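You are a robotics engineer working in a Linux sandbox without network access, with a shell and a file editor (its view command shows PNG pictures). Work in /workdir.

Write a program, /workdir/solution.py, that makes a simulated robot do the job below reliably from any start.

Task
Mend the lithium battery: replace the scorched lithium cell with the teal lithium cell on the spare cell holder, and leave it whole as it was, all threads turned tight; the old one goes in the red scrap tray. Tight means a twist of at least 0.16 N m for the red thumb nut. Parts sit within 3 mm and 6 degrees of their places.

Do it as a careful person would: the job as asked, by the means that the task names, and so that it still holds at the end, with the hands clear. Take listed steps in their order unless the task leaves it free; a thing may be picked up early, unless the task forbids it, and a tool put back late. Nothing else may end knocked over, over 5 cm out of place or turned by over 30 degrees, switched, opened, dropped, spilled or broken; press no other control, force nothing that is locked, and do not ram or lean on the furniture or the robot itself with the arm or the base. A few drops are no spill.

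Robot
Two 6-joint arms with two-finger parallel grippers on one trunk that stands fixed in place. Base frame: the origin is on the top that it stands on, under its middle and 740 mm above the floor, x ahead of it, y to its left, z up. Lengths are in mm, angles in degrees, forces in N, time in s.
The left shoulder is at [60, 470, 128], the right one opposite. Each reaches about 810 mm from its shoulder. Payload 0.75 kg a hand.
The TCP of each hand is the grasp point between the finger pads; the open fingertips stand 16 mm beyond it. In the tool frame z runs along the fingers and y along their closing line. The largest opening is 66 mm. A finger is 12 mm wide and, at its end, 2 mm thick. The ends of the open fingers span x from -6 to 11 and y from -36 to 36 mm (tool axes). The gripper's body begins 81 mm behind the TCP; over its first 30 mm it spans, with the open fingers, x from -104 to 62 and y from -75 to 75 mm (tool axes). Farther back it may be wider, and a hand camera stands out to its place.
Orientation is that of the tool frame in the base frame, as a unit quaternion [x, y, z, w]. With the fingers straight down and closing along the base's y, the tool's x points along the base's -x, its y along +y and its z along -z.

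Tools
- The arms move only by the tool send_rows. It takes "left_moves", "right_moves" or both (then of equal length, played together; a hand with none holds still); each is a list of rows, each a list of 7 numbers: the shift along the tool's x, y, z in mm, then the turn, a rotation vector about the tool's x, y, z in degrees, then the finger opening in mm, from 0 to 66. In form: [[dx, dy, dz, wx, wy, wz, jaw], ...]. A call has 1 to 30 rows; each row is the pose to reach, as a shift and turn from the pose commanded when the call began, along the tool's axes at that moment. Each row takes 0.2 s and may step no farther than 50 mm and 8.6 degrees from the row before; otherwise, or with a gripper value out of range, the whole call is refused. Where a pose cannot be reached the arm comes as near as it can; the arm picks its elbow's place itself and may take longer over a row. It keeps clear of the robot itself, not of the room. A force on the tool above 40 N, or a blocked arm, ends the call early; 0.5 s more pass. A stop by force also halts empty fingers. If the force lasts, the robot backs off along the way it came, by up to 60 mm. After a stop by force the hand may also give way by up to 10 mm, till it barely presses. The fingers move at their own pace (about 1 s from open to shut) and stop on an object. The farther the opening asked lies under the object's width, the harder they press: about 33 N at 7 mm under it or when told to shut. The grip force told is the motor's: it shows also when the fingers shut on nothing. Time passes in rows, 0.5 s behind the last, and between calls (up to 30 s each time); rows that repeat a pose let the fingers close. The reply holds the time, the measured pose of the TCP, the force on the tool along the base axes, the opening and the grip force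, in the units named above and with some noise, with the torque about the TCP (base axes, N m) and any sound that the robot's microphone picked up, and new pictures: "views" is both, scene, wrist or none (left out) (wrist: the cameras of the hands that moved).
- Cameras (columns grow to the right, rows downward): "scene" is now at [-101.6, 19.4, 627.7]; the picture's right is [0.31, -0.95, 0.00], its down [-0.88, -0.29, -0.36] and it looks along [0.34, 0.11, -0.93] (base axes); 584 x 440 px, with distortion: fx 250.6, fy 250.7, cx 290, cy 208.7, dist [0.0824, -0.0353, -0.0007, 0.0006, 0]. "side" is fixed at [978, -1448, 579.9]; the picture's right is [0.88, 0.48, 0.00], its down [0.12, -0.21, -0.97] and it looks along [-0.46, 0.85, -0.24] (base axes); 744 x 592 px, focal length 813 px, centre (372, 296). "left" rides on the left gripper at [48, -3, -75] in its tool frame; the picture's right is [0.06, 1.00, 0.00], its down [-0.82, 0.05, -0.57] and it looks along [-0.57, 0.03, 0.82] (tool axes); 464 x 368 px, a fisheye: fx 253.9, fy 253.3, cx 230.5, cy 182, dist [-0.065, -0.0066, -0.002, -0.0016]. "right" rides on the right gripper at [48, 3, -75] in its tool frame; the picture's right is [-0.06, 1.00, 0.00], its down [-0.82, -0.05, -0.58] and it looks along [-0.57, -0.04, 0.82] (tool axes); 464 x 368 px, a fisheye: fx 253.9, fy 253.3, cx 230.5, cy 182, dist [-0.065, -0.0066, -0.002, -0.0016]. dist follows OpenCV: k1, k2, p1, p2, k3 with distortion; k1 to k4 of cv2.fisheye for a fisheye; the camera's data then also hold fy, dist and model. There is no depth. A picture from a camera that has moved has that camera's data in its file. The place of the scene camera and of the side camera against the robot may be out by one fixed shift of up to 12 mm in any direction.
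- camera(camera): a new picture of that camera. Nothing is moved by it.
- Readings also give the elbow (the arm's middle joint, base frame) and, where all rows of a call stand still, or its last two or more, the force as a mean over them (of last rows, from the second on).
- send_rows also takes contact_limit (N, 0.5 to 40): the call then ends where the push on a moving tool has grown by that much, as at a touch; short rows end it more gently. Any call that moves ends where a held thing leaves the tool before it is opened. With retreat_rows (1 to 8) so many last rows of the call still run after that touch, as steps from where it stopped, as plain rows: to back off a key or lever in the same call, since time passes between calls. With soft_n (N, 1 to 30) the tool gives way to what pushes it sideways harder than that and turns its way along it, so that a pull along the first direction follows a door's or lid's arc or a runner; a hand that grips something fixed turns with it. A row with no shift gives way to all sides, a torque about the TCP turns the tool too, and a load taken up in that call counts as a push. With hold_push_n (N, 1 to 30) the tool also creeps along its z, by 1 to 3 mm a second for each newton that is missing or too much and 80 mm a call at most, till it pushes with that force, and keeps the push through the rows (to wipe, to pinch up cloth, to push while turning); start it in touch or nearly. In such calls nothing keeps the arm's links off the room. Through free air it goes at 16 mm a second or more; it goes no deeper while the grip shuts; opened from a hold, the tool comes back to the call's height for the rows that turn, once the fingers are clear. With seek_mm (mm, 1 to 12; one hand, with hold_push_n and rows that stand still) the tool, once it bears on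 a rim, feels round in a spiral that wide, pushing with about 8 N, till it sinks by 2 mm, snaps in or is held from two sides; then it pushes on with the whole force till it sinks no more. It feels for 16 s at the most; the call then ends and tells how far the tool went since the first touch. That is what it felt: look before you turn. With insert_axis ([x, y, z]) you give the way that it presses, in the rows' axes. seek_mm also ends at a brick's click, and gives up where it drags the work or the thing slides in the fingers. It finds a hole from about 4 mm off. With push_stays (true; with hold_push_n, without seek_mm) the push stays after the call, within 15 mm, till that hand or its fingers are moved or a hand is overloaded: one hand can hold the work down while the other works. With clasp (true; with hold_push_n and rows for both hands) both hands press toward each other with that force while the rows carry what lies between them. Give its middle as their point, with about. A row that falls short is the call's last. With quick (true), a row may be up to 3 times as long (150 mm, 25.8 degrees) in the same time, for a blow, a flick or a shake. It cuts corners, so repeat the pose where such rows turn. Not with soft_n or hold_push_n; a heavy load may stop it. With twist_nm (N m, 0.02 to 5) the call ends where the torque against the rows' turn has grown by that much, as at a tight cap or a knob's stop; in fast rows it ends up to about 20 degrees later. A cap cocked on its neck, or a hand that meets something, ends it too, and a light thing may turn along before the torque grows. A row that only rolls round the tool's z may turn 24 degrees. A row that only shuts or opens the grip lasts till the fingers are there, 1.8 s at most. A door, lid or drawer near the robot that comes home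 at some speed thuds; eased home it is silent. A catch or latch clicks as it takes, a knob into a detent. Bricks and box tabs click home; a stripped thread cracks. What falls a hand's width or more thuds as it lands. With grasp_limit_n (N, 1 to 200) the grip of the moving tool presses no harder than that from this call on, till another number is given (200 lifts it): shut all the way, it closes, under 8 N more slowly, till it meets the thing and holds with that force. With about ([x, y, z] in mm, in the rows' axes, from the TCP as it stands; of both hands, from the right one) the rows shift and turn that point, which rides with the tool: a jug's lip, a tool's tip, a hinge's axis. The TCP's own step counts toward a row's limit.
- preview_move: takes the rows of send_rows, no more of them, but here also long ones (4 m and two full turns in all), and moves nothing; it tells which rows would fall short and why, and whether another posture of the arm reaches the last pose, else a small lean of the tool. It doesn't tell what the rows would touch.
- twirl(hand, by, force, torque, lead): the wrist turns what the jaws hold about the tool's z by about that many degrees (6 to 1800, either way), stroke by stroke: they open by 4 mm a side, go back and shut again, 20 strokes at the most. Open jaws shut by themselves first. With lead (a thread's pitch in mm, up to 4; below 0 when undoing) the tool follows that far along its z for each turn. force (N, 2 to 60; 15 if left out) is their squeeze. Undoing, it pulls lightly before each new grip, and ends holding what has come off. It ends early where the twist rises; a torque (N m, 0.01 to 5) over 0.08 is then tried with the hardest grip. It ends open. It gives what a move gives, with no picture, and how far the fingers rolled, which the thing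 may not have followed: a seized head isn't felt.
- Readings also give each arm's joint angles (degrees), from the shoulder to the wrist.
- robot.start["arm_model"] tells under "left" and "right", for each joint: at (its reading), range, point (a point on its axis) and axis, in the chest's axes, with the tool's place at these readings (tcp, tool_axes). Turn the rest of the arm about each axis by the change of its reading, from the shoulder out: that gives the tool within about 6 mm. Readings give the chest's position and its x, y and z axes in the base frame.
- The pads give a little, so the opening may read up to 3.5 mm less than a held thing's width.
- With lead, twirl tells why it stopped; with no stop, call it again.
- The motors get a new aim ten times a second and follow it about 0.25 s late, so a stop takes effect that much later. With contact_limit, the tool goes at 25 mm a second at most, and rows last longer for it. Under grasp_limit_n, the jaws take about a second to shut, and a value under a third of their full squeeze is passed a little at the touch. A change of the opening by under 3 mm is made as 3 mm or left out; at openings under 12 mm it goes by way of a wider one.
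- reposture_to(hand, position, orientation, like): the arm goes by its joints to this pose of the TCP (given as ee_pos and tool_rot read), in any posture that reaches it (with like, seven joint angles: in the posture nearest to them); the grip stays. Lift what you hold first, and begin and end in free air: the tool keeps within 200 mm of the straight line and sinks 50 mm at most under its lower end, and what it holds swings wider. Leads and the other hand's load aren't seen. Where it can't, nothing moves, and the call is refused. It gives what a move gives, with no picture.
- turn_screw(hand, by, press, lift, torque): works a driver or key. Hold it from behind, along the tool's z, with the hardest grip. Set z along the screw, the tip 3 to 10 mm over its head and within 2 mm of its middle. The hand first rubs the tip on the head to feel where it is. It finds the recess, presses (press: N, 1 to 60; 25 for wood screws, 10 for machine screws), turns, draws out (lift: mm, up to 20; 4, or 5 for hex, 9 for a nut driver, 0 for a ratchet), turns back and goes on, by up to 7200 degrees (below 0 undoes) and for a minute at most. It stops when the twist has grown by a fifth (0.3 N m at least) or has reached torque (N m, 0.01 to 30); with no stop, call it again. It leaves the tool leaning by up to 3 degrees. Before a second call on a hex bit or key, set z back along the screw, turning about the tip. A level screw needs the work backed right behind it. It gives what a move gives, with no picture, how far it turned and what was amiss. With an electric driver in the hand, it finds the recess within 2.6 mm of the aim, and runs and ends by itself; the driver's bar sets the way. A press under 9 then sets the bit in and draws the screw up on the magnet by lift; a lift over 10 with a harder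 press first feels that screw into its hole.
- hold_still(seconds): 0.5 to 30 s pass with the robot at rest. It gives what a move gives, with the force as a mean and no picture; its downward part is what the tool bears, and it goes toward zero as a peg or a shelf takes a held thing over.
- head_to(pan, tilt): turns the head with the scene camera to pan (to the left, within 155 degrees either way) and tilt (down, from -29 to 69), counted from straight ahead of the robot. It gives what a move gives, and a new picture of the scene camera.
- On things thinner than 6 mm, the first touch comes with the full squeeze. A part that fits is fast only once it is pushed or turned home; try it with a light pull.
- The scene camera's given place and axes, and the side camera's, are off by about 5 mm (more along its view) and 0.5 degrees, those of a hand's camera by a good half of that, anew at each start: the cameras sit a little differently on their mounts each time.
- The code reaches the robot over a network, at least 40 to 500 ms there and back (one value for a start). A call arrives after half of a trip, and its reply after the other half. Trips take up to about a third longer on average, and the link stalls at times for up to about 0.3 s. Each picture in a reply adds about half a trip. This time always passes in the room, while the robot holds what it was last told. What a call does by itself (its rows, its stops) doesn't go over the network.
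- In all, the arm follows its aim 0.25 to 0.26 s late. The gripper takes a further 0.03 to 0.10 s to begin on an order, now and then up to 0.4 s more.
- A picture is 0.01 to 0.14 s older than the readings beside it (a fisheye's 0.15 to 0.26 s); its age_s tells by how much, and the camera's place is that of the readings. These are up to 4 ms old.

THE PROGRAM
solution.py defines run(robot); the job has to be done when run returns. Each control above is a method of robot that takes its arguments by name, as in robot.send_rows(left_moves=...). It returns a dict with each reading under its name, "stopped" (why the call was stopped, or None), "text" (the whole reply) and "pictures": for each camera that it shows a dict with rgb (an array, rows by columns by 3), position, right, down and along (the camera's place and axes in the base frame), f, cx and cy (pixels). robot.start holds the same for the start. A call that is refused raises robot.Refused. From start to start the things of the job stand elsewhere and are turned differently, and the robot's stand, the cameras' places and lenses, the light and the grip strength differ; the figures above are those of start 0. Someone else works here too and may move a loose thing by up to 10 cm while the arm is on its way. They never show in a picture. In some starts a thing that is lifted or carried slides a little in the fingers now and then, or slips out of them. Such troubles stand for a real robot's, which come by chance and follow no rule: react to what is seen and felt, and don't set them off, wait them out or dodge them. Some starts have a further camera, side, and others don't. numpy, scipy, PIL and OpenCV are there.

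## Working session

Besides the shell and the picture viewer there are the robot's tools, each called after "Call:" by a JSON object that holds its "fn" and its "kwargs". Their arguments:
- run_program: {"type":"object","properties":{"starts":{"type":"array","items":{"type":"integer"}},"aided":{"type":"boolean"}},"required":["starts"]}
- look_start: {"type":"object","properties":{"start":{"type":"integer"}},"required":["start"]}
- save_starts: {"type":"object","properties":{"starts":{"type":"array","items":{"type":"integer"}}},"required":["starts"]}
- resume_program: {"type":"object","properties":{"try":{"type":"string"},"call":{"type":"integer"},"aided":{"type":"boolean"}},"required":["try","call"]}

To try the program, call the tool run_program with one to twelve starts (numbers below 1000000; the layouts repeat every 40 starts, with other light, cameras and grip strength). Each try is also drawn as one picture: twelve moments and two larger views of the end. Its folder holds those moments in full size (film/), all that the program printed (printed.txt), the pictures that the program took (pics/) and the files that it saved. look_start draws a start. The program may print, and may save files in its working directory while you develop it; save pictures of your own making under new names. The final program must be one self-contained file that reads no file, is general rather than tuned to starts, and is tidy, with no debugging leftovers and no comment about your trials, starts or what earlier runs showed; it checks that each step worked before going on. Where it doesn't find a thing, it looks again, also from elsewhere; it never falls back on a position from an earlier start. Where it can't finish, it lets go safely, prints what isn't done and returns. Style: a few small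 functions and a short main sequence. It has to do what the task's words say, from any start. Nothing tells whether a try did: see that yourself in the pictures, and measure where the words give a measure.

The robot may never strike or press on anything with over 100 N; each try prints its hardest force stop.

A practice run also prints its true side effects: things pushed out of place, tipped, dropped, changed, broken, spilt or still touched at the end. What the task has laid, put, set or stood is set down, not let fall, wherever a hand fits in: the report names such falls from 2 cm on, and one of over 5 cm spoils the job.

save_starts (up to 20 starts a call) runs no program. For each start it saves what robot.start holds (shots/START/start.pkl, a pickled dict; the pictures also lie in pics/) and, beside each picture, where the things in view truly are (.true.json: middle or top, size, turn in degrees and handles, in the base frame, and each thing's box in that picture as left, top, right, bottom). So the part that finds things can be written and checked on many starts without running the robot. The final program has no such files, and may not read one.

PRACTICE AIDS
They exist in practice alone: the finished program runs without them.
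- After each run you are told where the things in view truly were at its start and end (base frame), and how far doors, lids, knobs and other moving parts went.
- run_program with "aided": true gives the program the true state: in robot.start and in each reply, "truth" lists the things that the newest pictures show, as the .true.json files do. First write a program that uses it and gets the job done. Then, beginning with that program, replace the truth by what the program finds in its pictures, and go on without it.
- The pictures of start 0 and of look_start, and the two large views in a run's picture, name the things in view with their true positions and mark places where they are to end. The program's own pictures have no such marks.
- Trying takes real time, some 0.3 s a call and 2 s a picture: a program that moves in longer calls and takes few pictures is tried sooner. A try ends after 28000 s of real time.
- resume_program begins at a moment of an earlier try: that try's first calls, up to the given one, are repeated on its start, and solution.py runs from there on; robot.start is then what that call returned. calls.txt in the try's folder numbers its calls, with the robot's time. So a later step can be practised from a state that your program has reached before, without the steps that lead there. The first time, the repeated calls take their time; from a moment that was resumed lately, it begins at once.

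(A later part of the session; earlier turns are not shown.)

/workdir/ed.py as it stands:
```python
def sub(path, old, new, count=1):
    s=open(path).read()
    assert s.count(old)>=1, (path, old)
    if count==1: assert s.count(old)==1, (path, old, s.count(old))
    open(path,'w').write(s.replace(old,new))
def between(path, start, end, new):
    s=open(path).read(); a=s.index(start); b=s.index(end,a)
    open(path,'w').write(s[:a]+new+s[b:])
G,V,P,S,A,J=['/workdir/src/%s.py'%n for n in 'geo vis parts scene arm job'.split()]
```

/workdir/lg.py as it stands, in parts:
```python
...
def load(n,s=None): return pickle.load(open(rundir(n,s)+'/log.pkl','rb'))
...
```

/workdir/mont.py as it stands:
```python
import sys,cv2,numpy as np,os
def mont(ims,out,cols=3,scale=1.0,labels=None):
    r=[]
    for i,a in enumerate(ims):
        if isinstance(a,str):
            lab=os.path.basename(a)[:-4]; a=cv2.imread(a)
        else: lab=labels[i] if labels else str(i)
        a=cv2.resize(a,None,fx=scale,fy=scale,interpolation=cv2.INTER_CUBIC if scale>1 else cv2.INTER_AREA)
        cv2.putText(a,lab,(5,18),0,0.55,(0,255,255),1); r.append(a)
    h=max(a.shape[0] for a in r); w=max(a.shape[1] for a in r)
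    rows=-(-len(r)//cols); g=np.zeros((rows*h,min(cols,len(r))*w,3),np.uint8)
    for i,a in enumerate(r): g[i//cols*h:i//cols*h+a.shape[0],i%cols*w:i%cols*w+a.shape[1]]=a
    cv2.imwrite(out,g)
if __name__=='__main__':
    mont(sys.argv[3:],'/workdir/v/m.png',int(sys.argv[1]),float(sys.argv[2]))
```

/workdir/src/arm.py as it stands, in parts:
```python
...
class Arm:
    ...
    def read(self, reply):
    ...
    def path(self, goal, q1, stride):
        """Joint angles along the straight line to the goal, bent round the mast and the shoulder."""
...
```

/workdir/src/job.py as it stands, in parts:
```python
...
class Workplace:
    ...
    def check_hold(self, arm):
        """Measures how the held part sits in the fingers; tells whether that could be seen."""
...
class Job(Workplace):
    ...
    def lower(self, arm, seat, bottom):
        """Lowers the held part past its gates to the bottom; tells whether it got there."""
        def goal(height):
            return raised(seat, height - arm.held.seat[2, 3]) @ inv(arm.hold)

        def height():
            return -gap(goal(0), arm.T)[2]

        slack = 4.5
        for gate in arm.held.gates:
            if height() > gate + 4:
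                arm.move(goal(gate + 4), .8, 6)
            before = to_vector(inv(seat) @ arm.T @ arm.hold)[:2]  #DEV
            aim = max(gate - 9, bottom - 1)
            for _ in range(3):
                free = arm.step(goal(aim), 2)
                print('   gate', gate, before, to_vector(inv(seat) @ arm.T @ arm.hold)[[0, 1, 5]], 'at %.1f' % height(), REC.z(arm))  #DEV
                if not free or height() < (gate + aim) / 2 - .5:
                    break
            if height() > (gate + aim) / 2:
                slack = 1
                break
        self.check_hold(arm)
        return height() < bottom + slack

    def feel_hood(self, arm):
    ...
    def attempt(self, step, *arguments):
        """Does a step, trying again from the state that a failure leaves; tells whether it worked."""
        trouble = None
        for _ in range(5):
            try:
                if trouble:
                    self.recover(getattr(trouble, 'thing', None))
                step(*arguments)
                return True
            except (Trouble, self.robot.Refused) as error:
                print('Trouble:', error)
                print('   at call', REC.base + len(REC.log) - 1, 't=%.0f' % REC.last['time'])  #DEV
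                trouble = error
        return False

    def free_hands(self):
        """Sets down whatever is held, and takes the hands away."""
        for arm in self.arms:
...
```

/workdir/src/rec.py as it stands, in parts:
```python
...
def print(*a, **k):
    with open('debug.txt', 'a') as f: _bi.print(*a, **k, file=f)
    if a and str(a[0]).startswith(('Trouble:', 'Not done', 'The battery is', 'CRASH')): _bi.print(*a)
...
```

```bash
cd /workdir; grep -B6 -A6 'feel -2.6' runs/048_start102/debug.txt | cut -c1-150; echo; grep -B3 -A7 'feel 1.5' runs/054_start1017/debug.txt | cut -c1-150;  grep -A22 'feel 1.5' runs/054_start1017/debug.txt | tail -15| cut -c1-150; python3 - <<'E'
from lg import *
log,notes=load(60,1057)
print(log[503][2]['text'][-900:]); print(np.round(log[503][1]['left_moves'],1)[[0,1,-3,-2,-1]])
E
```

```text
   sight nut 25 nut [ 0.3  0.2 -0.3  0. ] 1.00
   sight nut 5 nut [-0.2 -0.3 -0.2  0. ] 0.94
   hold nut [-0.1  0.3  0.6  0.1 -0.  -0. ] z 19.7 0.88 22.7 px 0.7 true [-15  -3   0] t1/0
   sight battery 25 battery [-0.1  0.7 -0.   0.1] 0.77
   sight battery 6 battery [-0.  -0.2 -0.  -0.1] 0.79
   hold nut [ 0.9 -0.7 -1.2 -0.1 -0.   0. ] z 21.4 0.68 22.7 px 1.7 true [-18 -12   2] t0/0
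   feel -2.6
   gate 104 [-0.2 -0.4] [-1.2 -0.  -0.1] at 103.6 true 103 t2
   gate 104 [-0.2 -0.4] [-1.4  0.1 -0.1] at 103.7 true 103 t2
   gate 104 [-0.2 -0.4] [-1.5  0.1 -0.1] at 103.7 true 103 t2
   hold nut [ 1.3 -1.  -2.3 -0.8 -1.1 -0. ] z 21.5 0.72 22.4 px 1.4 true [-19 -12   2] t2/1
   stroke 1 0.0 off [ 0.9  0.6 -0.6] z 98.6 m 0.72 z100 rel -72 tilt 0 base [263.0, 72.0] -73
      turned to 160 w 22.4 twist 0.04

   sight battery 25 battery [-0.4 -1.3 -0.   0.6] 0.95
   sight battery 6 battery [ 0.1  0.2 -0.   0. ] 0.93
   hold nut [-0.7  0.6 -1.9  0.5  0.6 -0. ] z 21.6 0.76 22.3 px 4.7 
   feel 1.5
   gate 104 [-0.1  0. ] [ 0.   0.7 -0.2] at 102.8 
   gate 104 [-0.1  0. ] [-0.1  0.3  0.1] at 102.8 
   gate 104 [-0.1  0. ] [-0.2  0.3  0.1] at 102.8 
   hold nut [-0.4  0.3 -1.3  0.2  0.2  0. ] z 24.7 0.60 22.0 px 3.0 
   sight battery 6 battery [-0.1  0.3 -0.   0.2] 0.96
   hold nut [ 0.3 -0.2 -0.4 -0.1 -0.1  0. ] z 25.1 0.69 22.0 px 0.3 
   feel 0.7
   gate 104 [ 0.5 -0.2] [-0.1 -0.2  0. ] at 104.0 
   gate 104 [ 0.5 -0.2] [-0.1  0.1  0.1] at 101.5 
   gate 104 [ 0.5 -0.2] [-0.1 -0.1  0.1] at 102.0 
   hold nut [ 0.4 -0.3 -0.3 -0.4 -0.5  0. ] z 26.1 0.73 22.0 px 0.6 
   sight battery 6 battery [-0.1 -0.1 -0.  -0. ] 0.95
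   hold nut [ 0.1 -0.1  0.1 -0.  -0.  -0. ] z 25.6 0.71 22.0 px 0.4 
   feel -0.2
   gate 104 [-0.1  0.1] [-0.1 -0.4  0. ] at 101.8 
   gate 104 [-0.1  0.1] [-0.1 -0.1  0. ] at 100.5 
   hold nut [ 0.4 -0.3 -0.4 -0.2 -0.4  0. ] z 26.2 0.65 22.0 px 0.6 
   stroke 1 0.0 off [-1.   0.3 -0.5] z 100.1 m 0.62 
      turned to 160 w 22.9 twist -0.01
   stroke 1 0.0 off [-0.3  1.3 -0.3] z 99.8 m 0.56 
      turned to 159 w 22.3 twist 0.07
   stroke 1 0.0 off [-0.6  2.3 -0.3] z 99.5 m 0.56 
015, -0.016]
left_wrist_force: [-2.4, 7.9, -0.3]
left_moment: [-0.23, 0.05, -0.03]
left_width: 0.0
left_grip_force: 25.6
left_joint angles: [71.5, 22.3, 0.0, 78.7, -2.5, 79.0, -156.2]
left_elbow: [113.9, 310.0, 383.1]
right_ee_pos: [231.0, -378.6, 329.1]
right_tool_rot: [-0.191, 0.982, 0.005, -0.017]
right_wrist_force: [-0.7, 0.0, -0.8]
right_moment: [-0.04, 0.01, -0.01]
right_width: 34.4
right_grip_force: 0.1
right_joint angles: [27.0, -26.6, 0.0, 95.9, 1.1, 112.4, 5.4]
right_elbow: [-11.9, -506.9, 422.9]
left joints allow a turn about the tool's z of: [20.0, -330.0]
chest position: [0.0, -0.0, 128.1]
chest axes: [[1.0, 0.0, 0.0], [0.0, 1.0, 0.0], [0.0, 0.0, 1.0]]
head pan, tilt: [-0.1, 66.0]
stops so far: 1, the hardest at 40 N
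stopped in row 15 (left hand): the force on the tool passed its limit at 40 N (the readings are from after the stop); the commanded pose is now the measured one
[[  0.    0.    0.    0.    0.    0.    0. ]
 [  0.    0.    0.    0.    0.   21.9   0. ]
 [  0.    0.    0.    0.    0.  262.8   0. ]
 [  0.    0.    0.    0.    0.  284.7   0. ]
 [  0.    0.    0.    0.    0.  284.7   0. ]]
```

```bash
cd /workdir; grep -l "left the tool" runs/*/debug.txt runs/*/printed.txt | tr '\n' ' '; grep -c thud runs/*/debug.txt | grep -v ':0' | tr '\n' ' '; python3 - <<'E'
from lg import *
import os
for f in sorted(glob.glob('/workdir/runs/*/debug.txt')):
    if 'left the tool' not in open(f).read(): continue
    d=os.path.dirname(f)
    if not os.path.exists(d+'/log.pkl'): continue
    log,notes=pickle.load(open(d+'/log.pkl','rb'))
    for i,(n,k,r) in enumerate(log):
        if 'left the tool' in str(r.get('stopped')):
            s='left' if 'left_moves' in k else 'right'
            print(d[-14:],i,r['stopped'][:30],len(k[s+'_moves']))
            for j in range(i-4,i+2): print('    ',j,log[j][2].get('time'),log[j][2].get(s+'_ee_pos'),log[j][2].get(s+'_width'),[l for l in log[j][2]['text'].split('\n') if 'heard' in l])
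E
```

```text
runs/023_start44/debug.txt runs/026_start60/debug.txt runs/026_start97/debug.txt runs/042_start49/debug.txt runs/042_start58/debug.txt runs/042_start61/debug.txt runs/045_start69/debug.txt runs/053_start1010/debug.txt runs/060_start1063/debug.txt runs/027_start41/debug.txt:1 runs/060_start1057/debug.txt:1 ns/023_start44 402 stopped in row 8 (right hand): 16
     398 835.0 [199.6, -172.7, 129.6] 41.0 []
     399 836.4 [199.0, -173.1, 128.7] 41.0 []
     400 837.9 [198.8, -173.9, 114.0] 41.0 []
     401 839.5 [198.9, -173.8, 114.0] 41.0 []
     402 841.9 [196.7, -174.7, 114.2] 0.0 []
     403 844.3 [195.4, -172.8, 114.6] 41.0 []
ns/026_start60 50 stopped in row 6 (right hand): 8
     46 116.9 [231.1, -369.1, 16.0] 36.0 []
     47 118.1 [230.9, -368.9, 16.0] 16.9 []
     48 120.3 [231.0, -370.1, 40.0] 16.9 []
     49 121.2 [231.1, -370.1, 40.1] 16.9 []
     50 124.4 [231.4, -371.8, 152.1] 0.0 []
     51 125.7 [231.4, -371.8, 152.0] 18.0 []
ns/026_start97 50 stopped in row 8 (right hand): 8
     46 111.7 [154.7, -283.6, 17.6] 36.1 []
     47 112.9 [155.0, -284.3, 17.8] 16.9 []
     48 115.1 [154.0, -285.1, 42.6] 16.9 []
     49 115.9 [154.0, -285.0, 42.7] 16.9 []
     50 119.1 [151.4, -284.7, 182.4] 0.0 []
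     51 120.1 [151.2, -284.6, 182.4] 18.0 []
ns/042_start49 425 stopped in row 6 (left hand):  16
     421 953.6 [275.7, 251.2, 127.4] 40.9 []
     422 955.1 [276.3, 252.6, 127.0] 40.9 []
     423 956.9 [276.6, 252.3, 113.4] 40.9 []
     424 958.8 [276.9, 251.8, 112.8] 40.9 []
     425 961.7 [279.5, 256.4, 112.5] 0.0 []
     426 964.4 [281.1, 254.0, 113.4] 41.3 []
ns/042_start49 445 stopped in row 7 (left hand):  16
     441 1004.7 [263.4, 243.1, 127.0] 40.9 []
     442 1006.4 [264.6, 242.9, 112.8] 40.9 []
     443 1008.0 [264.0, 243.8, 111.8] 40.9 []
     444 1010.0 [263.3, 244.4, 112.0] 40.9 []
     445 1013.2 [264.0, 248.2, 112.6] 0.0 []
     446 1016.1 [271.1, 249.5, 118.7] 40.2 []
ns/042_start49 464 stopped in row 7 (left hand):  16
     460 1054.1 [261.2, 226.2, 126.6] 40.9 []
     461 1055.7 [260.6, 226.9, 126.6] 40.9 []
     462 1057.4 [259.5, 227.7, 113.7] 40.9 []
     463 1059.4 [260.4, 227.7, 113.4] 40.9 []
     464 1062.5 [262.4, 231.1, 113.1] 0.0 []
     465 1065.7 [265.9, 228.6, 116.2] 41.6 []
ns/042_start58 201 stopped in row 6 (left hand):  16
     197 417.1 [246.7, 66.5, 147.7] 40.6 []
     198 420.2 [246.9, 67.5, 128.2] 40.6 []
     199 421.8 [245.1, 66.9, 113.2] 40.6 []
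     200 423.8 [245.1, 66.7, 112.9] 40.6 []
     201 426.5 [251.8, 71.1, 112.8] 0.0 []
     202 429.1 [256.0, 67.9, 115.1] 41.2 []
ns/042_start58 449 stopped in row 7 (left hand):  16
     445 910.8 [255.8, 63.7, 126.0] 40.6 []
     446 912.2 [255.5, 64.1, 127.2] 40.6 []
     447 913.8 [256.6, 64.3, 113.1] 40.6 []
     448 915.8 [256.5, 64.3, 112.8] 40.6 []
     449 918.0 [257.2, 66.3, 112.6] 0.0 []
     450 920.8 [261.0, 64.7, 113.0] 40.9 []
ns/042_start58 473 stopped in row 9 (left hand):  16
     469 965.9 [235.4, 61.6, 111.5] 40.9 []
     470 968.2 [236.3, 62.5, 111.9] 40.9 []
     471 969.8 [235.8, 63.0, 113.9] 40.9 []
     472 971.2 [235.2, 61.9, 114.5] 40.9 []
     473 973.9 [231.5, 62.3, 114.8] 0.0 []
     474 976.5 [236.3, 62.4, 115.2] 41.2 []
ns/042_start58 498 stopped in row 10 (left hand): 16
     494 1025.1 [203.5, 53.3, 111.8] 40.9 []
     495 1029.3 [204.0, 54.0, 113.5] 21.4 []
     496 1033.7 [203.6, 52.5, 113.5] 41.2 []
     497 1035.2 [205.0, 62.3, 111.7] 41.2 []
     498 1038.5 [208.9, 61.8, 115.0] 0.0 []
     499 1041.3 [211.3, 62.8, 116.0] 40.9 []
ns/042_start61 235 stopped in row 2 (left hand):  2
     231 486.9 [171.2, 69.5, 116.0] 19.8 []
     232 488.3 [171.3, 69.5, 116.0] 19.8 []
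     233 489.3 [171.9, 69.5, 116.2] 19.5 []
     234 490.7 [171.9, 69.4, 116.2] 19.8 []
     235 492.5 [170.4, 68.2, 116.0] 0.0 []
     236 493.9 [170.4, 68.2, 116.1] 0.0 []
ns/045_start69 494 stopped in row 2 (left hand):  2
     490 1294.8 [133.3, 95.0, 118.6] 18.9 []
     491 1296.0 [131.5, 95.4, 118.6] 17.6 []
     492 1297.2 [132.5, 95.3, 118.6] 16.8 []
     493 1298.4 [131.4, 95.1, 119.1] 10.7 []
     494 1300.0 [128.7, 94.5, 119.4] 0.0 []
     495 1301.2 [127.7, 94.3, 119.2] 0.0 []
ns/045_start69 575 stopped in row 2 (left hand):  2
     571 1548.7 [142.0, 105.5, 117.8] 18.5 []
     572 1550.0 [141.2, 105.2, 118.2] 17.0 []
     573 1551.2 [139.7, 105.0, 118.6] 13.2 []
     574 1552.4 [139.7, 104.6, 119.4] 10.3 []
     575 1554.1 [137.6, 103.7, 120.0] 0.0 []
     576 1555.4 [136.7, 103.8, 120.0] 0.0 []
/053_start1010 62 stopped in row 5 (right hand): 5
     58 713.5 [145.7, -259.7, 38.5] 16.8 []
     59 715.0 [143.2, -260.2, 35.6] 16.8 []
     60 716.5 [142.4, -261.2, 35.1] 16.8 []
     61 717.5 [142.3, -261.7, 34.8] 16.8 []
     62 721.3 [138.3, -272.7, 15.2] 0.0 []
     63 722.6 [138.0, -279.7, 15.8] 14.5 []
/060_start1063 306 stopped in row 6 (left hand):  7
     302 745.5 [148.4, -67.8, 15.3] 40.6 []
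     303 746.6 [148.2, -67.7, 15.2] 29.0 []
     304 748.8 [148.0, -65.7, 29.6] 29.0 []
     305 749.7 [148.0, -65.7, 29.9] 29.0 []
     306 751.9 [148.2, -66.6, 125.6] 0.0 []
     307 753.8 [147.9, -66.6, 125.4] 18.2 []
```

```bash
cd /workdir; python3 - <<'E'
from ed import *
sub(J,"""        slack = 4.5
        for gate in arm.held.gates:""","""        for gate in arm.held.gates:""")
sub(J,"""                slack = 1
                break
        self.check_hold(arm)
        return height() < bottom + slack
""","""                return False
        self.check_hold(arm)
        return height() < bottom + 4.5
""")
E
grep -n -A22 "def lower" src/job.py | cut -c1-130; python3 - <<'E'
import glob,re
# how often the old lenient path let a stalled layer or cell through
for f in sorted(glob.glob('/workdir/runs/0[456]*_start*/debug.txt')):
    if f<'/workdir/runs/045': continue
    L=open(f).read().split('\n')
    for i,l in enumerate(L[:-2]):
        m=re.match(r'   gate (\d+) .* at ([\d.]+)',l)
        if m and L[i+1].startswith('   hold') and 'nut' not in L[i+1]:
            gate,at=int(m.group(1)),float(m.group(2)); bottom={'spacer':64,'board':73,'hood':60,'spare':8}[L[i+1].split()[1]]
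            if at>(gate+max(gate-9,bottom-1))/2: print(f[14:28],l[:70],'|',L[i+1][:60],'|',L[i+2][:30])
E
```

```text
401:    def lower(self, arm, seat, bottom):
402-        """Lowers the held part past its gates to the bottom; tells whether it got there."""
403-        def goal(height):
404-            return raised(seat, height - arm.held.seat[2, 3]) @ inv(arm.hold)
405-
406-        def height():
407-            return -gap(goal(0), arm.T)[2]
408-
409-        for gate in arm.held.gates:
410-            if height() > gate + 4:
411-                arm.move(goal(gate + 4), .8, 6)
412-            before = to_vector(inv(seat) @ arm.T @ arm.hold)[:2]  #DEV
413-            aim = max(gate - 9, bottom - 1)
414-            for _ in range(3):
415-                free = arm.step(goal(aim), 2)
416-                print('   gate', gate, before, to_vector(inv(seat) @ arm.T @ arm.hold)[[0, 1, 5]], 'at %.1f' % height(), REC.z
417-                if not free or height() < (gate + aim) / 2 - .5:
418-                    break
419-            if height() > (gate + aim) / 2:
420-                return False
421-        self.check_hold(arm)
422-        return height() < bottom + 4.5
423-
054_start1020/    gate 24 [-0.3  0.3] [ 3.1 -1.9 -0. ] at 22.6  |    hold spare cell [-0.5  0.9  0.2  1.4  1.2 -0. ] z 53.2 0. |    sight battery 6 battery [0.
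059_start1055/    gate 68 [ 0.2 -0.2] [-0.8 -0.3  0. ] at 64.4  |    hold hood [-0.   0.1 -4.5  0.1 -0.3 -0.1] z 35.9 0.99 40. |    sight hood 6 battery [ 0.  
060_start1064/    gate 24 [0.1 0.1] [-0.5 -2.7 -0.1] at 21.3  |    hold spare cell [ 0.2  0.5  0.2  1.5 -1.   0. ] z 53.9 0. |    sight battery 6 battery [-0
060_start1066/    gate 104 [ 0.7 -0.4] [ 1.6 -0.1  0.1] at 101.4  |    hold board [-0.5 -0.1 -0.3 -0.3  1.6  0.1] z 25.9 0.83 16 |    sight battery 6 battery [ 0
```

```bash
cd /workdir && wc -l src/*.py && cat src/job.py
```

```text
   287 src/arm.py
    39 src/base0.py
    28 src/bundle.py
    45 src/cam.py
    11 src/exp10.py
    33 src/exp11.py
    45 src/exp12.py
    19 src/exp13.py
    16 src/exp14.py
    37 src/exp15.py
    22 src/exp16.py
    18 src/exp17.py
    24 src/exp18.py
    28 src/exp2.py
    33 src/exp3.py
    12 src/exp4.py
    16 src/exp5.py
    26 src/exp6.py
    18 src/exp7.py
    21 src/exp8.py
    23 src/exp9.py
    20 src/fit0.py
    80 src/fit1.py
    90 src/geo.py
   646 src/job.py
    25 src/kin0.py
    18 src/parts.py
    86 src/rec.py
     1 src/saved.py
    91 src/scene.py
   205 src/vis.py
  2063 total
from arm import *
# ---------------------------------------------------------------- the things of the job

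BODY = np.r_[grid([-104, -60, -20, 20, 62], [-75, -38, 0, 38, 75], [-81]), grid([62], [0], [-62, -140, -200]),
             grid([-130], [-25, 25], [-135])]
FINGERS = np.array([(x, side * y, z) for side in (1, -1) for x, y, z in ((2, 2, 16), (2, 14, -10), (2, 40, -45))])
LYING = pose((32.5, 0, 9), (0, -90, 0))
REVERSED = pose((0, 0, 65), (180, 0, 0))
ACROSS = pose((9, 0, 38), (0, 90, 0)) @ DOWN
ASLANT = pose((10.5, 0, 56), (0, 60, 0)) @ DOWN @ flat(yaw=180)
THREAD_START, OVER_POSTS = 100.3, 114


class Part:
    """A thing with its pose T, which is None while it sits at its seat in the battery.

    Its foot meets guides at the heights of the gates. It is taken at grip above the foot, where it has that width."""

    def __init__(self, name, shape, seat=(0, 0, 0), gates=(), grip=0, width=0, play=18):
        self.name, self.shape, self.seat, self.T = name, shape, pose(seat), None
        self.gates, self.grip, self.width, self.opening = gates, grip, width, width + play
        self.round, self.is_cell = shape[0, 0] > 0, shape is CELL
        self.least_match = .3 if self.is_cell else .5

    def lies(self):
        return self.T is not None and self.T[2, 2] < .5

    def look(self, T):
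        """Its shape as it shows in a pose: a lying cell is lit along its side, and its ends mirror the bench."""
        if T[2, 2] > .5:
            return self.shape
        ends = [rod(0, 0, z, z + .1, 15.5, BENCH) for z in (-.1, 65)]
        return np.array([rod(0, 0, 0, 65, 17.5, 1.35 * self.shape[0, 7:])] + ends)

    def grasps(self):
        """Poses of the tool, in the part's frame, in which it can be taken from above."""
        if self.lies():
            return [ACROSS, REVERSED @ ACROSS]
        yaws = range(0, 360, 20 if self.round and self.T is not None else 180)
        return [flat(0, 0, self.grip, yaw) @ DOWN for yaw in yaws]


class Workplace:
    """Where everything is, and the ways of finding that out."""

    def __init__(self, robot):
        self.robot, self.arms, self.offset = robot, [Arm(robot, side) for side in ('left', 'right')], np.eye(4)
        *self.cells, self.spare = [Part('cell', CELL, (x, 0, 8), (73, 24, 16), 54, 18) for x in (*SOCKETS, 0)]
        self.spare.name = 'spare cell'
        self.hood = Part('hood', HOOD, (0, 0, 60), (104, 68), 32, 41, play=12)
        self.layers = [Part('spacer', SPACER, (0, 0, 64), (104, 72), 19, 30, play=11),
                       Part('board', BOARD, (0, 0, 73), (104, 81), 25, 18, play=7), self.hood]
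        self.nuts = [Part('nut', NUT, (x, 0, 96), (104,), 19.5, 23, play=11) for x in (60, -60)]
        self.parts = self.cells + self.layers + self.nuts
        self.battery, self.tray, self.shunned = Part('battery', BASE), Part('tray', TRAY), []
        self.restack()

    def stack(self, without=None):
        seated = [part for part in self.parts if part.T is None and part is not without]
        return np.vstack([BASE] + [shifted(part.shape, part.seat[:3, 3]) for part in seated])

    def restack(self):
        self.battery.shape = self.stack()

    def place(self, part):
        return self.battery.T @ part.seat if part.T is None else part.T

    def loose(self):
        """Everything that is known to stand on the bench by itself."""
        things = {self.battery, self.tray, self.spare, *self.parts} - {arm.held for arm in self.arms}
        return [thing for thing in things if thing.T is not None]

    def bodies(self):
        return [(thing.shape, thing.T) for thing in self.loose()]

    def nearest(self, T):
        return min(self.arms, key=lambda arm: arm.excess(T[:3, 3]))

    def travel(self, arm, goal):
        self.clear_away(arm)
        arm.travel(goal)

    def clear_away(self, but=None):
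        for arm in self.arms:
            if arm is not but and norm(gap(arm.home, arm.T)) > 60:
                arm.travel(arm.home)

    def rate(self, arm, goal, roll=0):
        """How good a pose of the tool is: much room round the hand, and the wrist near this roll."""
        q = arm.joints_for(goal)
        if q is None or arm.joints_for(arm.within_reach(raised(goal, 35), FOLDED)) is None:
            return -999
        return min(self.bench.room(apply(goal, BODY)), 30) - abs(q[[3, 5]] - [0, roll]).sum() / 15

    def facing(self, arm, T, height, yaws=range(0, 360, 30)):
        """The place of T, turned by whichever of the yaws suits the hand that high above it."""
        options = [flat(*T[:2, 3], 0, yaw_of(T) + yaw) for yaw in yaws]
        return max(options, key=lambda option: self.rate(arm, arm.within_reach(raised(option, height) @ DOWN, FOLDED)))

    def look_at(self, arm, T, height, back):
        """A picture from the hand's camera, taken that far back from a place along its x, or as near as can be."""
        eye = arm.within_reach(flat(*T[:2, 3], height, yaw_of(T)) @ pose((48 - back, 0, 0)), FOLDED) @ pose((-48, 0, 0))
        arm.jaw = 0 if arm.held else 66
        self.travel(arm, flat(*eye[:3, 3], bearing(T[:3, 3] - eye[:3, 3])) @ pose((48, 0, 0)) @ DOWN)
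        return arm.view()

    def survey(self, pan=0):
        """Maps the bench from the scene camera, with the arms out of its way."""
        self.clear_away()
        view = View(self.robot.head_to(pan=pan, tilt=66)['pictures']['scene'])
        view.T = self.offset @ view.T
        posts = [] if self.battery.T is None else [(POSTS, self.battery.T)]
        self.bench = Bench(view, self.bodies() + posts)
        REC.notes.append(('survey', len(REC.log) - 1, view.T, [(thing.shape, thing.T) for thing in self.loose()]))  #DEV
        return view

    def guesses(self, view, thing, allowed=True):
        """Score and likeliest pose in a picture for each way in which a thing can rest."""
        allowed = allowed & (self.bench.space[..., -1] > 0)
        for other in self.loose():
            if other is not thing:
                allowed &= covered(apply(other.T, corners(other.shape))) == 0
        rests = ((np.eye(4), 45), (LYING, 12)) if thing.is_cell else ((np.eye(4), 16),)
        return [find(view, thing.shape, rest, ring, allowed) for rest, ring in rests]

    def sightings(self, thing):
        """Where the scene camera takes a thing to be, likeliest pose first, for each turn of the head."""
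        for pan in (0, 35, -35):
            view = self.survey(pan)
            guesses = sorted(self.guesses(view, thing), key=lambda guess: -guess[0])
            print('scene', thing.name, [(round(float(s), 2), T[:3, 3]) for s, T in guesses])  #DEV
            if guesses[0][0] > (.15 if thing.round else .5):
                yield [T if thing.round else view.settle(thing.shape, T, 24, 90)[1] for _, T in guesses]

    def confirm(self, thing, near, hints=()):
        """Looks for a thing round a place with a hand's camera, and notes its pose if it is there."""
        arm = self.nearest(near)
        REC.tag = 'confirm ' + thing.name  #DEV
        view = self.look_at(arm, self.facing(arm, near, 230), 230, 65)
        guesses = [(score, T) for score, T in self.guesses(view, thing, norm(MAP - near[:2, 3]) < 130) if score > .35]
        guesses += [(.3, T) for T in hints if T[2, 2] > .5]
        fits = [(score, *self.settle(arm, view, thing, T, 25)) for score, T in guesses]
        print('   confirm', thing.name, [(round(float(s), 2), round(float(m), 2), T[:3, 3]) for s, m, T in fits], REC.brief(thing.name, near))  #DEV
        fits = [(score + match, T) for score, match, T in fits if match > thing.least_match]
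        if fits:
            T = best(fits)[1]
            turned = not thing.round and T[:3, 0] @ (T if thing is self.tray else self.place(thing))[:3, 0] < 0
            thing.T = T @ flat(yaw=180 * turned)
            self.restack()
        return bool(fits)

    def search(self, thing):
        """Finds a thing anywhere on the bench: from the head first, then by going over it with the hands."""
        if any(self.confirm(thing, hints[0], hints) for hints in self.sightings(thing)):
            return
        last = (self.battery.T if thing.T is None else thing.T)[:2, 3]
        places = sorted(grid(range(0, 400, 110), range(-330, 331, 165)), key=lambda place: norm(place - last))
        places = [last] + [place for place in places if self.bench.room(np.array([[*place, 200]])) > 90]
        if not any(self.confirm(thing, flat(*place)) for place in places):
            raise Trouble('the %s is nowhere to be seen' % thing.name, thing)

    def settle(self, arm, view, thing, guess, reach):
        """Match and pose of a thing near the guess in a picture of the hand's camera."""
        shape, others = thing.look(guess), [(arm.held.shape, arm.T @ arm.hold)] if arm.held else []
        lies = guess[2, 2] < .5
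        turn, rise = reach / 2 if lies or not thing.round else 0, .01 if lies or thing is self.battery else 2
        fits = [view.settle(shape, guess, reach * share, turn * share, others, rise) for share in (.25, 1)]
        if thing is self.hood or thing is self.battery and self.hood.T is None:
            fits += [view.settle(shape, best(fits)[1] @ flat(slot), 0, turn, others, rise) for slot in (7, -7)]
        REC.notes.append(('fit', len(REC.log) - 1, shape, guess, best(fits)[1], reach, turn, others, best(fits)[0]))  #DEV
        return best(fits)

    def sight(self, arm, part, reach):
        """Corrects the pose of a part, or of the battery that it sits in, from the hand's camera."""
        thing = self.battery if part.T is None else part
        REC.tag = 'sight %s %d' % (part.name, reach)  #DEV
        match, T = self.settle(arm, arm.view(), thing, thing.T, reach)
        print('  ', REC.tag, thing.name, gap(T, thing.T)[[0, 1, 2, 5]], '%.2f' % match)  #DEV
        if match < thing.least_match:
            raise Trouble('the %s is not where it was' % thing.name, thing)
        thing.T = T

    def check_hold(self, arm):
        """Measures how the held part sits in the fingers; tells whether that could be seen."""
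        def fit(slide):
            tool = arm.T @ to_pose(slide)
            return view.fit(part.look(guess), tool @ arm.hold, tool, 3, 1, [5, 2, 4, 2, 5, 2], self.bodies())

        REC.tag = 'hold ' + arm.held.name  #DEV
        part, view, guess = arm.held, arm.view(), arm.T @ arm.hold
        match, T = fit(np.zeros(6))
        if match < .55:
            slid = best(map(fit, grid([-6, 0, 6], [0], span(12, 6), [0], span(15, 15), [0])))
            print('   slid %.2f %.2f' % (match, slid[0]), to_vector(inv(guess) @ slid[1]))  #DEV
            match, T = best([(match, T), (slid[0] - .1, slid[1])])
        before, after = (view.pixels(apply(inv(view.T) @ P, corners(part.shape))) for P in (guess, T))
        print('  ', REC.tag, to_vector(inv(guess) @ T), 'z %.1f' % (inv(arm.T) @ T)[2, 3], '%.2f' % match, arm.width, 'px %.1f' % norm(after - before).max(), REC.off(part, T))  #DEV
        REC.notes.append(('hold', len(REC.log) - 1, part.look(guess), guess, T, self.bodies(), match))  #DEV
        if match > .45 and norm(after - before).max() > 1.2:
            arm.hold = inv(arm.T) @ T
        return match > .45

    def find_plus_end(self, arm):
        """Tells by its pale ring whether the near end of a cell held across is the plus end, and notes which is."""
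        REC.tag = 'ends'  #DEV
        view, near = arm.view(), arm.hold if arm.hold[0, 2] > 0 else arm.hold @ REVERSED
        ring = view.sample(view.pixels(apply(inv(arm.mount) @ near, grid([0], [-5.7, 5.7], 65 + span(2, .25)))))
        redness = tint(ring)[:, 0].reshape(2, -1).max(1).min() - np.median(tint(view.image[view.mask > 0])[:, 0])
        print('   redness %.2f' % redness)  #DEV
        arm.hold = near if redness > .03 else near @ REVERSED

    def check_seat(self, arm, part):
        """Makes sure that a part sits in its place in the battery."""
        self.sight(arm, part, 30 if part in self.nuts else 6)
        REC.tag = 'seat ' + part.name  #DEV
        view, seat, others = arm.view(), self.place(part), [(self.stack(without=part), self.battery.T)]
        starts = [raised(seat, height) for height in (0, 7, 14)]
        match, T = best(view.fit(part.shape, start, start, 3, 0, [3, 3, 3, 1, 2, 2], others) for start in starts)
        print('  ', REC.tag, to_vector(inv(seat) @ T), '%.2f' % match, REC.off(part, T))  #DEV
        REC.notes.append(('hold', len(REC.log) - 1, part.shape, seat, T, others, match))  #DEV
        if match < .5 or norm(gap(T, seat)[:3]) > 3:
            raise Trouble('the %s does not sit in its place' % part.name)

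    def calibrate(self, arm, doubt):
        """Learns an arm's errors by looking at the battery from several sides."""
        arm.find_mount()
        guess, sights, shape, slack = self.battery.T, [], self.battery.shape, [30, 30, 10, 4, 4, 8]
        heading = yaw_of(self.facing(arm, guess, 200, (0, 180)))
        for swing, height, back in ((0, 206, 67), (0, 161, 57), (60, 196, 37), (-60, 196, 37), (0, 246, 105)):
            REC.tag = 'cal'  #DEV
            view = self.look_at(arm, flat(*self.battery.T[:3, 3], heading + swing), height, back)
            reach, turn = (12, 4) if sights else (45, 10)
            T = view.fit(shape, self.battery.T, raised(self.battery.T, 100), reach, turn, slack)[1]
            if not sights:
                tilts = grid(span(4.5, 4.5), span(4.5, 4.5), [0])
                tilted = [T @ pose((0, 0, 100), tilt) @ pose((0, 0, -100)) for tilt in tilts]
                T = best(view.fit(shape, T, raised(T, 100), 3, 1, slack) for T in tilted)[1]
            match, T = view.fit(shape, T, T, 0, 0, slack)
            print('   cal', to_vector(inv(self.battery.T) @ T), '%.2f' % match)  #DEV
            sights.append((arm.q, inv(view.T) @ T, view.weight))
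            if match < .5:
                raise Trouble('the battery is not where it was')
            self.battery.T, miss = arm.calibrate(sights, guess, doubt)
        print(arm.side, arm.errors, '%.2f' % miss)  #DEV
        if miss > 1.2:
            raise Trouble('the views of the battery do not agree')

    def prepare(self):
        """Finds the battery, brings the arms and the scene camera to agree on it, and finds the tray and the spare."""
        self.battery.T = self.spot_battery()
        for arm, doubt in zip(sorted(self.arms, key=lambda arm: arm.excess(self.battery.T[:3, 3])), (20, 2)):
< truncated lines 285-370 >
...+ 25
        part.T, arm.held, arm.hold = T, part, inv(arm.T) @ T
        self.restack()
        self.draw_up(arm, height)
        self.check_hold(arm)
        if lean:
            raise Trouble('the %s has to be taken again with the hand upright' % part.name)

    def bring(self, part, target):
        """Gets a part into a hand that reaches the target too, by way of the bench if need be; gives that arm."""
        if part is self.spare and part.lies():
            self.stand_up(part)
        places = np.array([self.place(part)[:3, 3] + [0, 0, part.grip + (80 if part.T is None else 30)], target])
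        arm = min(self.arms, key=lambda arm: arm.excess(places).max())
        if arm.excess(places).max() > 0:
            giver, arm = sorted(self.arms, key=lambda arm: arm.excess(places[0]))
            self.survey()
            self.take(giver, part)
            self.park(giver, arm)
        self.take(arm, part)
        return arm

    def let_go(self, arm, part, T):
        part.T, arm.held = T, None
        self.restack()
        arm.grip(part.opening)
        arm.step(arm.within_reach(raised(arm.T, 32)), 10)

    def set_down(self, arm, T):
        """Puts what an arm holds into a pose on the bench; a place where that fails is not tried again."""
        if T is None:
            raise Trouble('there is no room to put the %s down' % arm.held.name)
        self.shunned.append(T[:3, 3])
        self.travel(arm, T @ inv(arm.hold))
        arm.move(raised(T, 20) @ inv(arm.hold), 4)
        self.check_hold(arm)
        arm.move(raised(T, 6) @ inv(arm.hold), 2.5, 8)
        arm.step(raised(T, -1) @ inv(arm.hold), 3)
        self.let_go(arm, arm.held, T)
        self.shunned.pop()

    def park(self, *arms, upright=False):
        """Sets down what the first of the arms holds, where all of them reach it.

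        If a leaning hand finds no room, a layer is set on one end first, so that the hand leans less."""
        arm, part = arms[0], arms[0].held
        rests = [LYING if part.lies() and not upright else np.eye(4)]
        rests += [pose((0, 0, 15), (0, tip, 0)) for tip in (13, -13) if part in self.layers]
        places = (self.spot(arms, part, rest, [inv(arm.hold)])[1] for rest in rests)
        self.set_down(arm, next((T for T in places if T is not None), None))
        if not part.lies():
            part.T = flat(*part.T[:2, 3], 0, yaw_of(part.T))
        self.sight(arm, part, 8)

    def stand_up(self, cell):
        """Lays a lying cell where the slanted hand gets at its plus end, and stands it on the other."""
        arm = self.nearest(cell.T)
        self.survey()
        self.take(arm, cell)
        self.find_plus_end(arm)
        self.set_down(arm, self.spot([arm], cell, LYING, [ASLANT, inv(arm.hold)])[1])
        self.take(arm, cell, [ASLANT])
        self.park(arm, upright=True)

    def lower(self, arm, seat, bottom):
        """Lowers the held part past its gates to the bottom; tells whether it got there."""
        def goal(height):
            return raised(seat, height - arm.held.seat[2, 3]) @ inv(arm.hold)

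        def height():
            return -gap(goal(0), arm.T)[2]

        for gate in arm.held.gates:
            if height() > gate + 4:
                arm.move(goal(gate + 4), .8, 6)
            before = to_vector(inv(seat) @ arm.T @ arm.hold)[:2]  #DEV
            aim = max(gate - 9, bottom - 1)
            for _ in range(3):
                free = arm.step(goal(aim), 2)
                print('   gate', gate, before, to_vector(inv(seat) @ arm.T @ arm.hold)[[0, 1, 5]], 'at %.1f' % height(), REC.z(arm))  #DEV
                if not free or height() < (gate + aim) / 2 - .5:
                    break
            if height() > (gate + aim) / 2:
                return False
        self.check_hold(arm)
        return height() < bottom + 4.5

    def feel_hood(self, arm):
        """Measures how far down the held nut reaches by touching the hood below it."""
        start, ray, top = arm.T, arm.hold[:3, 3] - arm.mount[:3, 3], arm.held.seat[2, 3]
        for height, stride in ((4, 6), (-3.5, 2)):
            arm.step(raised(start, top + height - (start @ arm.hold)[2, 3]), stride)
        print('   feel %.1f' % ((arm.T @ arm.hold)[2, 3] - top))  #DEV
        arm.hold = pose(ray / ray[2] * ((arm.T @ arm.hold)[2, 3] + .3 - top)) @ arm.hold
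        arm.step(start, 6)

    def insert(self, part, bottom):
        """Brings a part over the battery and down its guides until its foot is at the bottom; gives the arm."""
        def above(aside=(0, 0, 0)):
            over = raised(part.seat, OVER_POSTS - part.seat[2, 3])
            return arm.within_reach(self.battery.T @ pose(aside) @ over @ inv(arm.hold))

        def outlook(aside):
            beyond = max(arm.excess(apply(self.battery.T, [*aside[:2], CLEARANCE + part.grip])), 0)
            return self.rate(arm, above(aside)) - beyond - abs(aside[0]) / 5

        arm = self.bring(part, apply(self.battery.T, [*part.seat[:2, 3], OVER_POSTS + min(part.grip, 28)]))
        is_nut, asides = part in self.nuts, grid(span(46, 23), np.array([3.5, -3.5]) * part.shape[0, 5], [0])
        if part.round:
            yaws, roll = (range(0, 360, 20), -120) if is_nut else ((0, 180), 0)
            seats = [flat(*part.seat[:3, 3], yaw - yaw_of(inv(arm.hold))) for yaw in yaws]
            part.seat = max(seats, key=lambda seat: self.rate(arm, self.battery.T @ seat @ inv(arm.hold), roll))
            asides = [(-part.seat[0, 3] / 2 if is_nut else -30 * (part.seat @ inv(arm.hold))[0, 0], 0, 0)]
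        aside = max(asides, key=outlook)
        self.travel(arm, above(aside))
        self.sight(arm, self.battery, 25)
        for nudge in ((0, 0), (0, 0), (0, 0), (1.2, 0), (-1.2, 0), (0, 1.2), (0, -1.2)):
            arm.move(above(aside), 3)
            self.sight(arm, self.battery, 6)
            if not self.check_hold(arm) or abs(gap(above(), arm.T)[3:5]).max() > 25:
                raise Trouble('the %s has shifted in the fingers' % part.name)
            if is_nut:
                self.feel_hood(arm)
            arm.move(above(), 2)
            if self.lower(arm, self.battery.T @ part.seat @ flat(*nudge), bottom):
                return arm
            self.draw_up(arm, OVER_POSTS)
        raise Trouble('the %s does not go into its place' % part.name)

    def regrip(self, arm, nut, T, sense, depth=0):
        """Winds the open hand back and sets it round the nut near T, by depth off its axis; gives the nut's pose."""
        arm.roll(-sense * arm.leeway(-sense), nut.opening, views='wrist')
        REC.tag = 'stroke'  #DEV
        match, seen = best(arm.view().settle(NUT, T, reach, 0) for reach in (3, 8))
        if match < .45:
            raise Trouble('the nut is not between the fingers', self.battery)
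        print('   stroke', sense, depth, 'off', gap(seen, T)[:3], 'z %.1f m %.2f' % (seen[2, 3], match), REC.nut(T))  #DEV
        T = flat(*(seen if depth or norm(gap(seen, T)[:2]) > 2.5 else T)[:2, 3], seen[2, 3], yaw_of(arm.T))
        self.battery.T = flat(*gap(T, self.place(nut))[:2]) @ self.battery.T
        goal = T @ flat(depth, 0, nut.grip) @ DOWN
        if norm(gap(goal, arm.T)[:3]) > 2:
            arm.move(goal, 1.3)
        return T

    def unscrew(self, arm, nut):
        """Turns a nut until it has risen off its thread; gives its pose."""
        T, total, rises = self.place(nut), 0, []
        while total < 4500:
            T = self.regrip(arm, nut, T, -1)
            start = arm.q[5]
            arm.roll(-arm.leeway(-1), 0)
            total += max(start - arm.q[5], 90)
            rises.append(T[2, 3] - nut.seat[2, 3])
            if total > 2200 and rises[-1] > (2.8 if rises[-1] - rises[-3] > .5 else 1.5):
                return T
        raise Trouble('the nut does not come off')

    def screw_down(self, arm, nut, T, snug):
        """Runs the nut at T down in long strokes and, once it is snug, tightens it in the middle of the pads."""
        drags = [.06, .07]
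        for _ in range(20):
            T = self.regrip(arm, nut, T, 1, 2.5 * snug)
            if snug:
                twist = arm.tighten(np.median(drags))
                if twist > 1.25 * TIGHT:
                    return
                snug = twist > TIGHT * .6
            else:
                snug = not arm.roll(arm.leeway(1), 0, 15, PRESS, twist_nm=.15) or arm.twist() > np.median(drags) + .07
                drags += [] if snug else [arm.twist()]
                print('      turned to %.0f w %.1f twist %.2f' % (arm.q[5], arm.width, arm.twist()))  #DEV
        raise Trouble('the nut does not come tight')

    # ------------------------------------------------------------ steps

    def remove(self, part):
        """Takes a part off the battery, with the arm that has the best reach and room for it."""
        def merit(arm):
            excess = arm.excess(self.place(part)[:3, 3] * [1, 1, 0] + [0, 0, OVER_POSTS + 28])
            room = self.spot([arm], part, np.eye(4), part.grasps()[:1])[0] if excess < 0 else -999
            return min(room, 12) - excess / 20

        if part.T is None:
            self.survey()
            arm = max(self.arms, key=merit)
            self.take(arm, part)
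            self.park(arm)

    def pick_out(self):
        """Finds the scorched cell in the opened battery."""
        arm = self.nearest(self.battery.T)
        view, greens = self.look_at(arm, self.facing(arm, self.battery.T, 150, (90, -90)), 150, 93), []
        match, T = self.settle(arm, view, self.battery, self.battery.T, 25)
        for cell in self.cells:
            pixels = view.pixels(apply(inv(view.T) @ T @ cell.seat, grid([-3, 0, 3], [0], [25, 35, 45])))
            greens.append(-np.median(tint(view.sample(pixels))[:, 0]))
        print('greens', np.array(greens), '%.2f' % match)  #DEV
        if match < .33 or np.sort(greens)[1] - min(greens) < .3:
            raise Trouble('no cell looks scorched', self.battery)
        self.old = self.cells[int(np.argmin(greens))]
        self.old.name, self.old.shape, self.spare.seat = 'scorched cell', SCORCHED, self.old.seat
        self.parts.insert(0, self.spare)
        self.restack()

    def look_into_tray(self, arm):
        """Corrects the pose of the tray; tells whether something lies in it."""
        view = self.look_at(arm, self.facing(arm, self.tray.T, 190), 190, 45)
        self.sight(arm, self.tray, 30)
        pixels = view.pixels(apply(inv(view.T) @ self.tray.T, grid(span(54, 3), span(39, 3), [8])))
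        print('   tray', np.mean((view.sample(pixels, likeness(view, RED))[:, 0] < .5) & view.shows(pixels)))  #DEV
        return np.mean((view.sample(pixels, likeness(view, RED))[:, 0] < .5) & view.shows(pixels)) > .03

    def scrap(self):
        """Lays the scorched cell into the tray."""
        self.survey()
        if self.old in self.loose() and self.look_into_tray(self.nearest(self.tray.T)):
            return
        arm = self.bring(self.old, self.tray.T[:3, 3] + [0, 0, 84])
        self.look_into_tray(arm)
        for slant in (55, 46, 37):
            spins = [flat(yaw=spin - yaw_of(inv(arm.hold))) for spin in (0, 180)]
            slanted = [pose((25, 0, 11.5), (0, -slant, 0)) @ spin for spin in spins]
            rests = [raised(LYING, 4)] if self.old.lies() else slanted
            poses = [self.tray.T @ flat(yaw=yaw) @ rest for yaw in range(0, 360, 15) for rest in rests]
            rating, T = best((self.rate(arm, T @ inv(arm.hold)), T) for T in poses)
            print('   scrap rate %d %.1f' % (slant, rating))  #DEV
            if rating > 5:
                break
        self.set_down(arm, T)
        if not self.look_into_tray(arm):
            raise Trouble('the scorched cell is not in the tray', self.old)

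    def refit(self, part):
        """Puts a cell or a layer into its place."""
        arm = self.insert(part, part.seat[2, 3])
        self.let_go(arm, part, None)
        self.check_seat(arm, part)

    def fasten(self, nut):
        """Starts a nut on its post, unless it is there already, and turns it tight."""
        if nut.T is None:
            arm = self.nearest(self.place(nut))
            self.approach(arm, nut, nut.grasps())
            self.screw_down(arm, nut, self.place(nut), snug=True)
        else:
            arm = self.insert(nut, THREAD_START)
            arm.roll(arm.leeway(1), 0, twist_nm=.2)
            arm.held, nut.T = None, None
            self.restack()
            self.screw_down(arm, nut, flat(*(arm.T @ arm.hold)[:3, 3]), snug=False)
        self.let_go(arm, nut, None)
        self.check_seat(arm, nut)

    def recover(self, lost):
        """Frees and lifts the hands, and looks for what has gone astray."""
        for arm in self.arms:
            if arm.held and arm.held is lost:
                lost.T, arm.held = arm.T @ arm.hold, None
                if norm(gap(self.battery.T @ lost.seat, lost.T)[:2]) < 5:
                    lost.T, lost = None, None
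                self.restack()
            if not arm.held and arm.T[2, 3] < 200:
                arm.grip(min(arm.width + 18, 66))
                arm.step(arm.within_reach(raised(arm.T, 45)), 10)
        self.free_hands()
        if lost:
            self.search(lost)

    def attempt(self, step, *arguments):
        """Does a step, trying again from the state that a failure leaves; tells whether it worked."""
        trouble = None
        for _ in range(5):
            try:
                if trouble:
                    self.recover(getattr(trouble, 'thing', None))
                step(*arguments)
                return True
            except (Trouble, self.robot.Refused) as error:
                print('Trouble:', error)
                print('   at call', REC.base + len(REC.log) - 1, 't=%.0f' % REC.last['time'])  #DEV
                trouble = error
        return False

    def free_hands(self):
        """Sets down whatever is held, and takes the hands away."""
        for arm in self.arms:
            if arm.held:
                self.survey()
                self.park(arm)
        self.clear_away()


def steps(job):
    return ([('find the things', job.prepare)]
            + [('take off the ' + part.name, job.remove, part) for part in job.nuts + job.layers[::-1]]
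            + [('find the scorched cell', job.pick_out), ('put it into the tray', job.scrap)]
            + [('fit the ' + part.name, job.refit, part) for part in [job.spare] + job.layers]
            + [('fasten the nut', job.fasten, nut) for nut in job.nuts[::-1]])


def run(robot):
    job = Job(robot)
    job, first = restore(robot, job)  #DEV
    todo = steps(job)
    todo = todo[first:]; count = len(steps(job))  #DEV
    while todo and job.attempt(*todo[0][1:]):
        todo.pop(0)
        state(job, count - len(todo), todo[0][0] if todo else 'end')  #DEV
    job.attempt(job.free_hands)
    print('Not done: ' + ', '.join(step[0] for step in todo) if todo else 'The battery is mended.')
```

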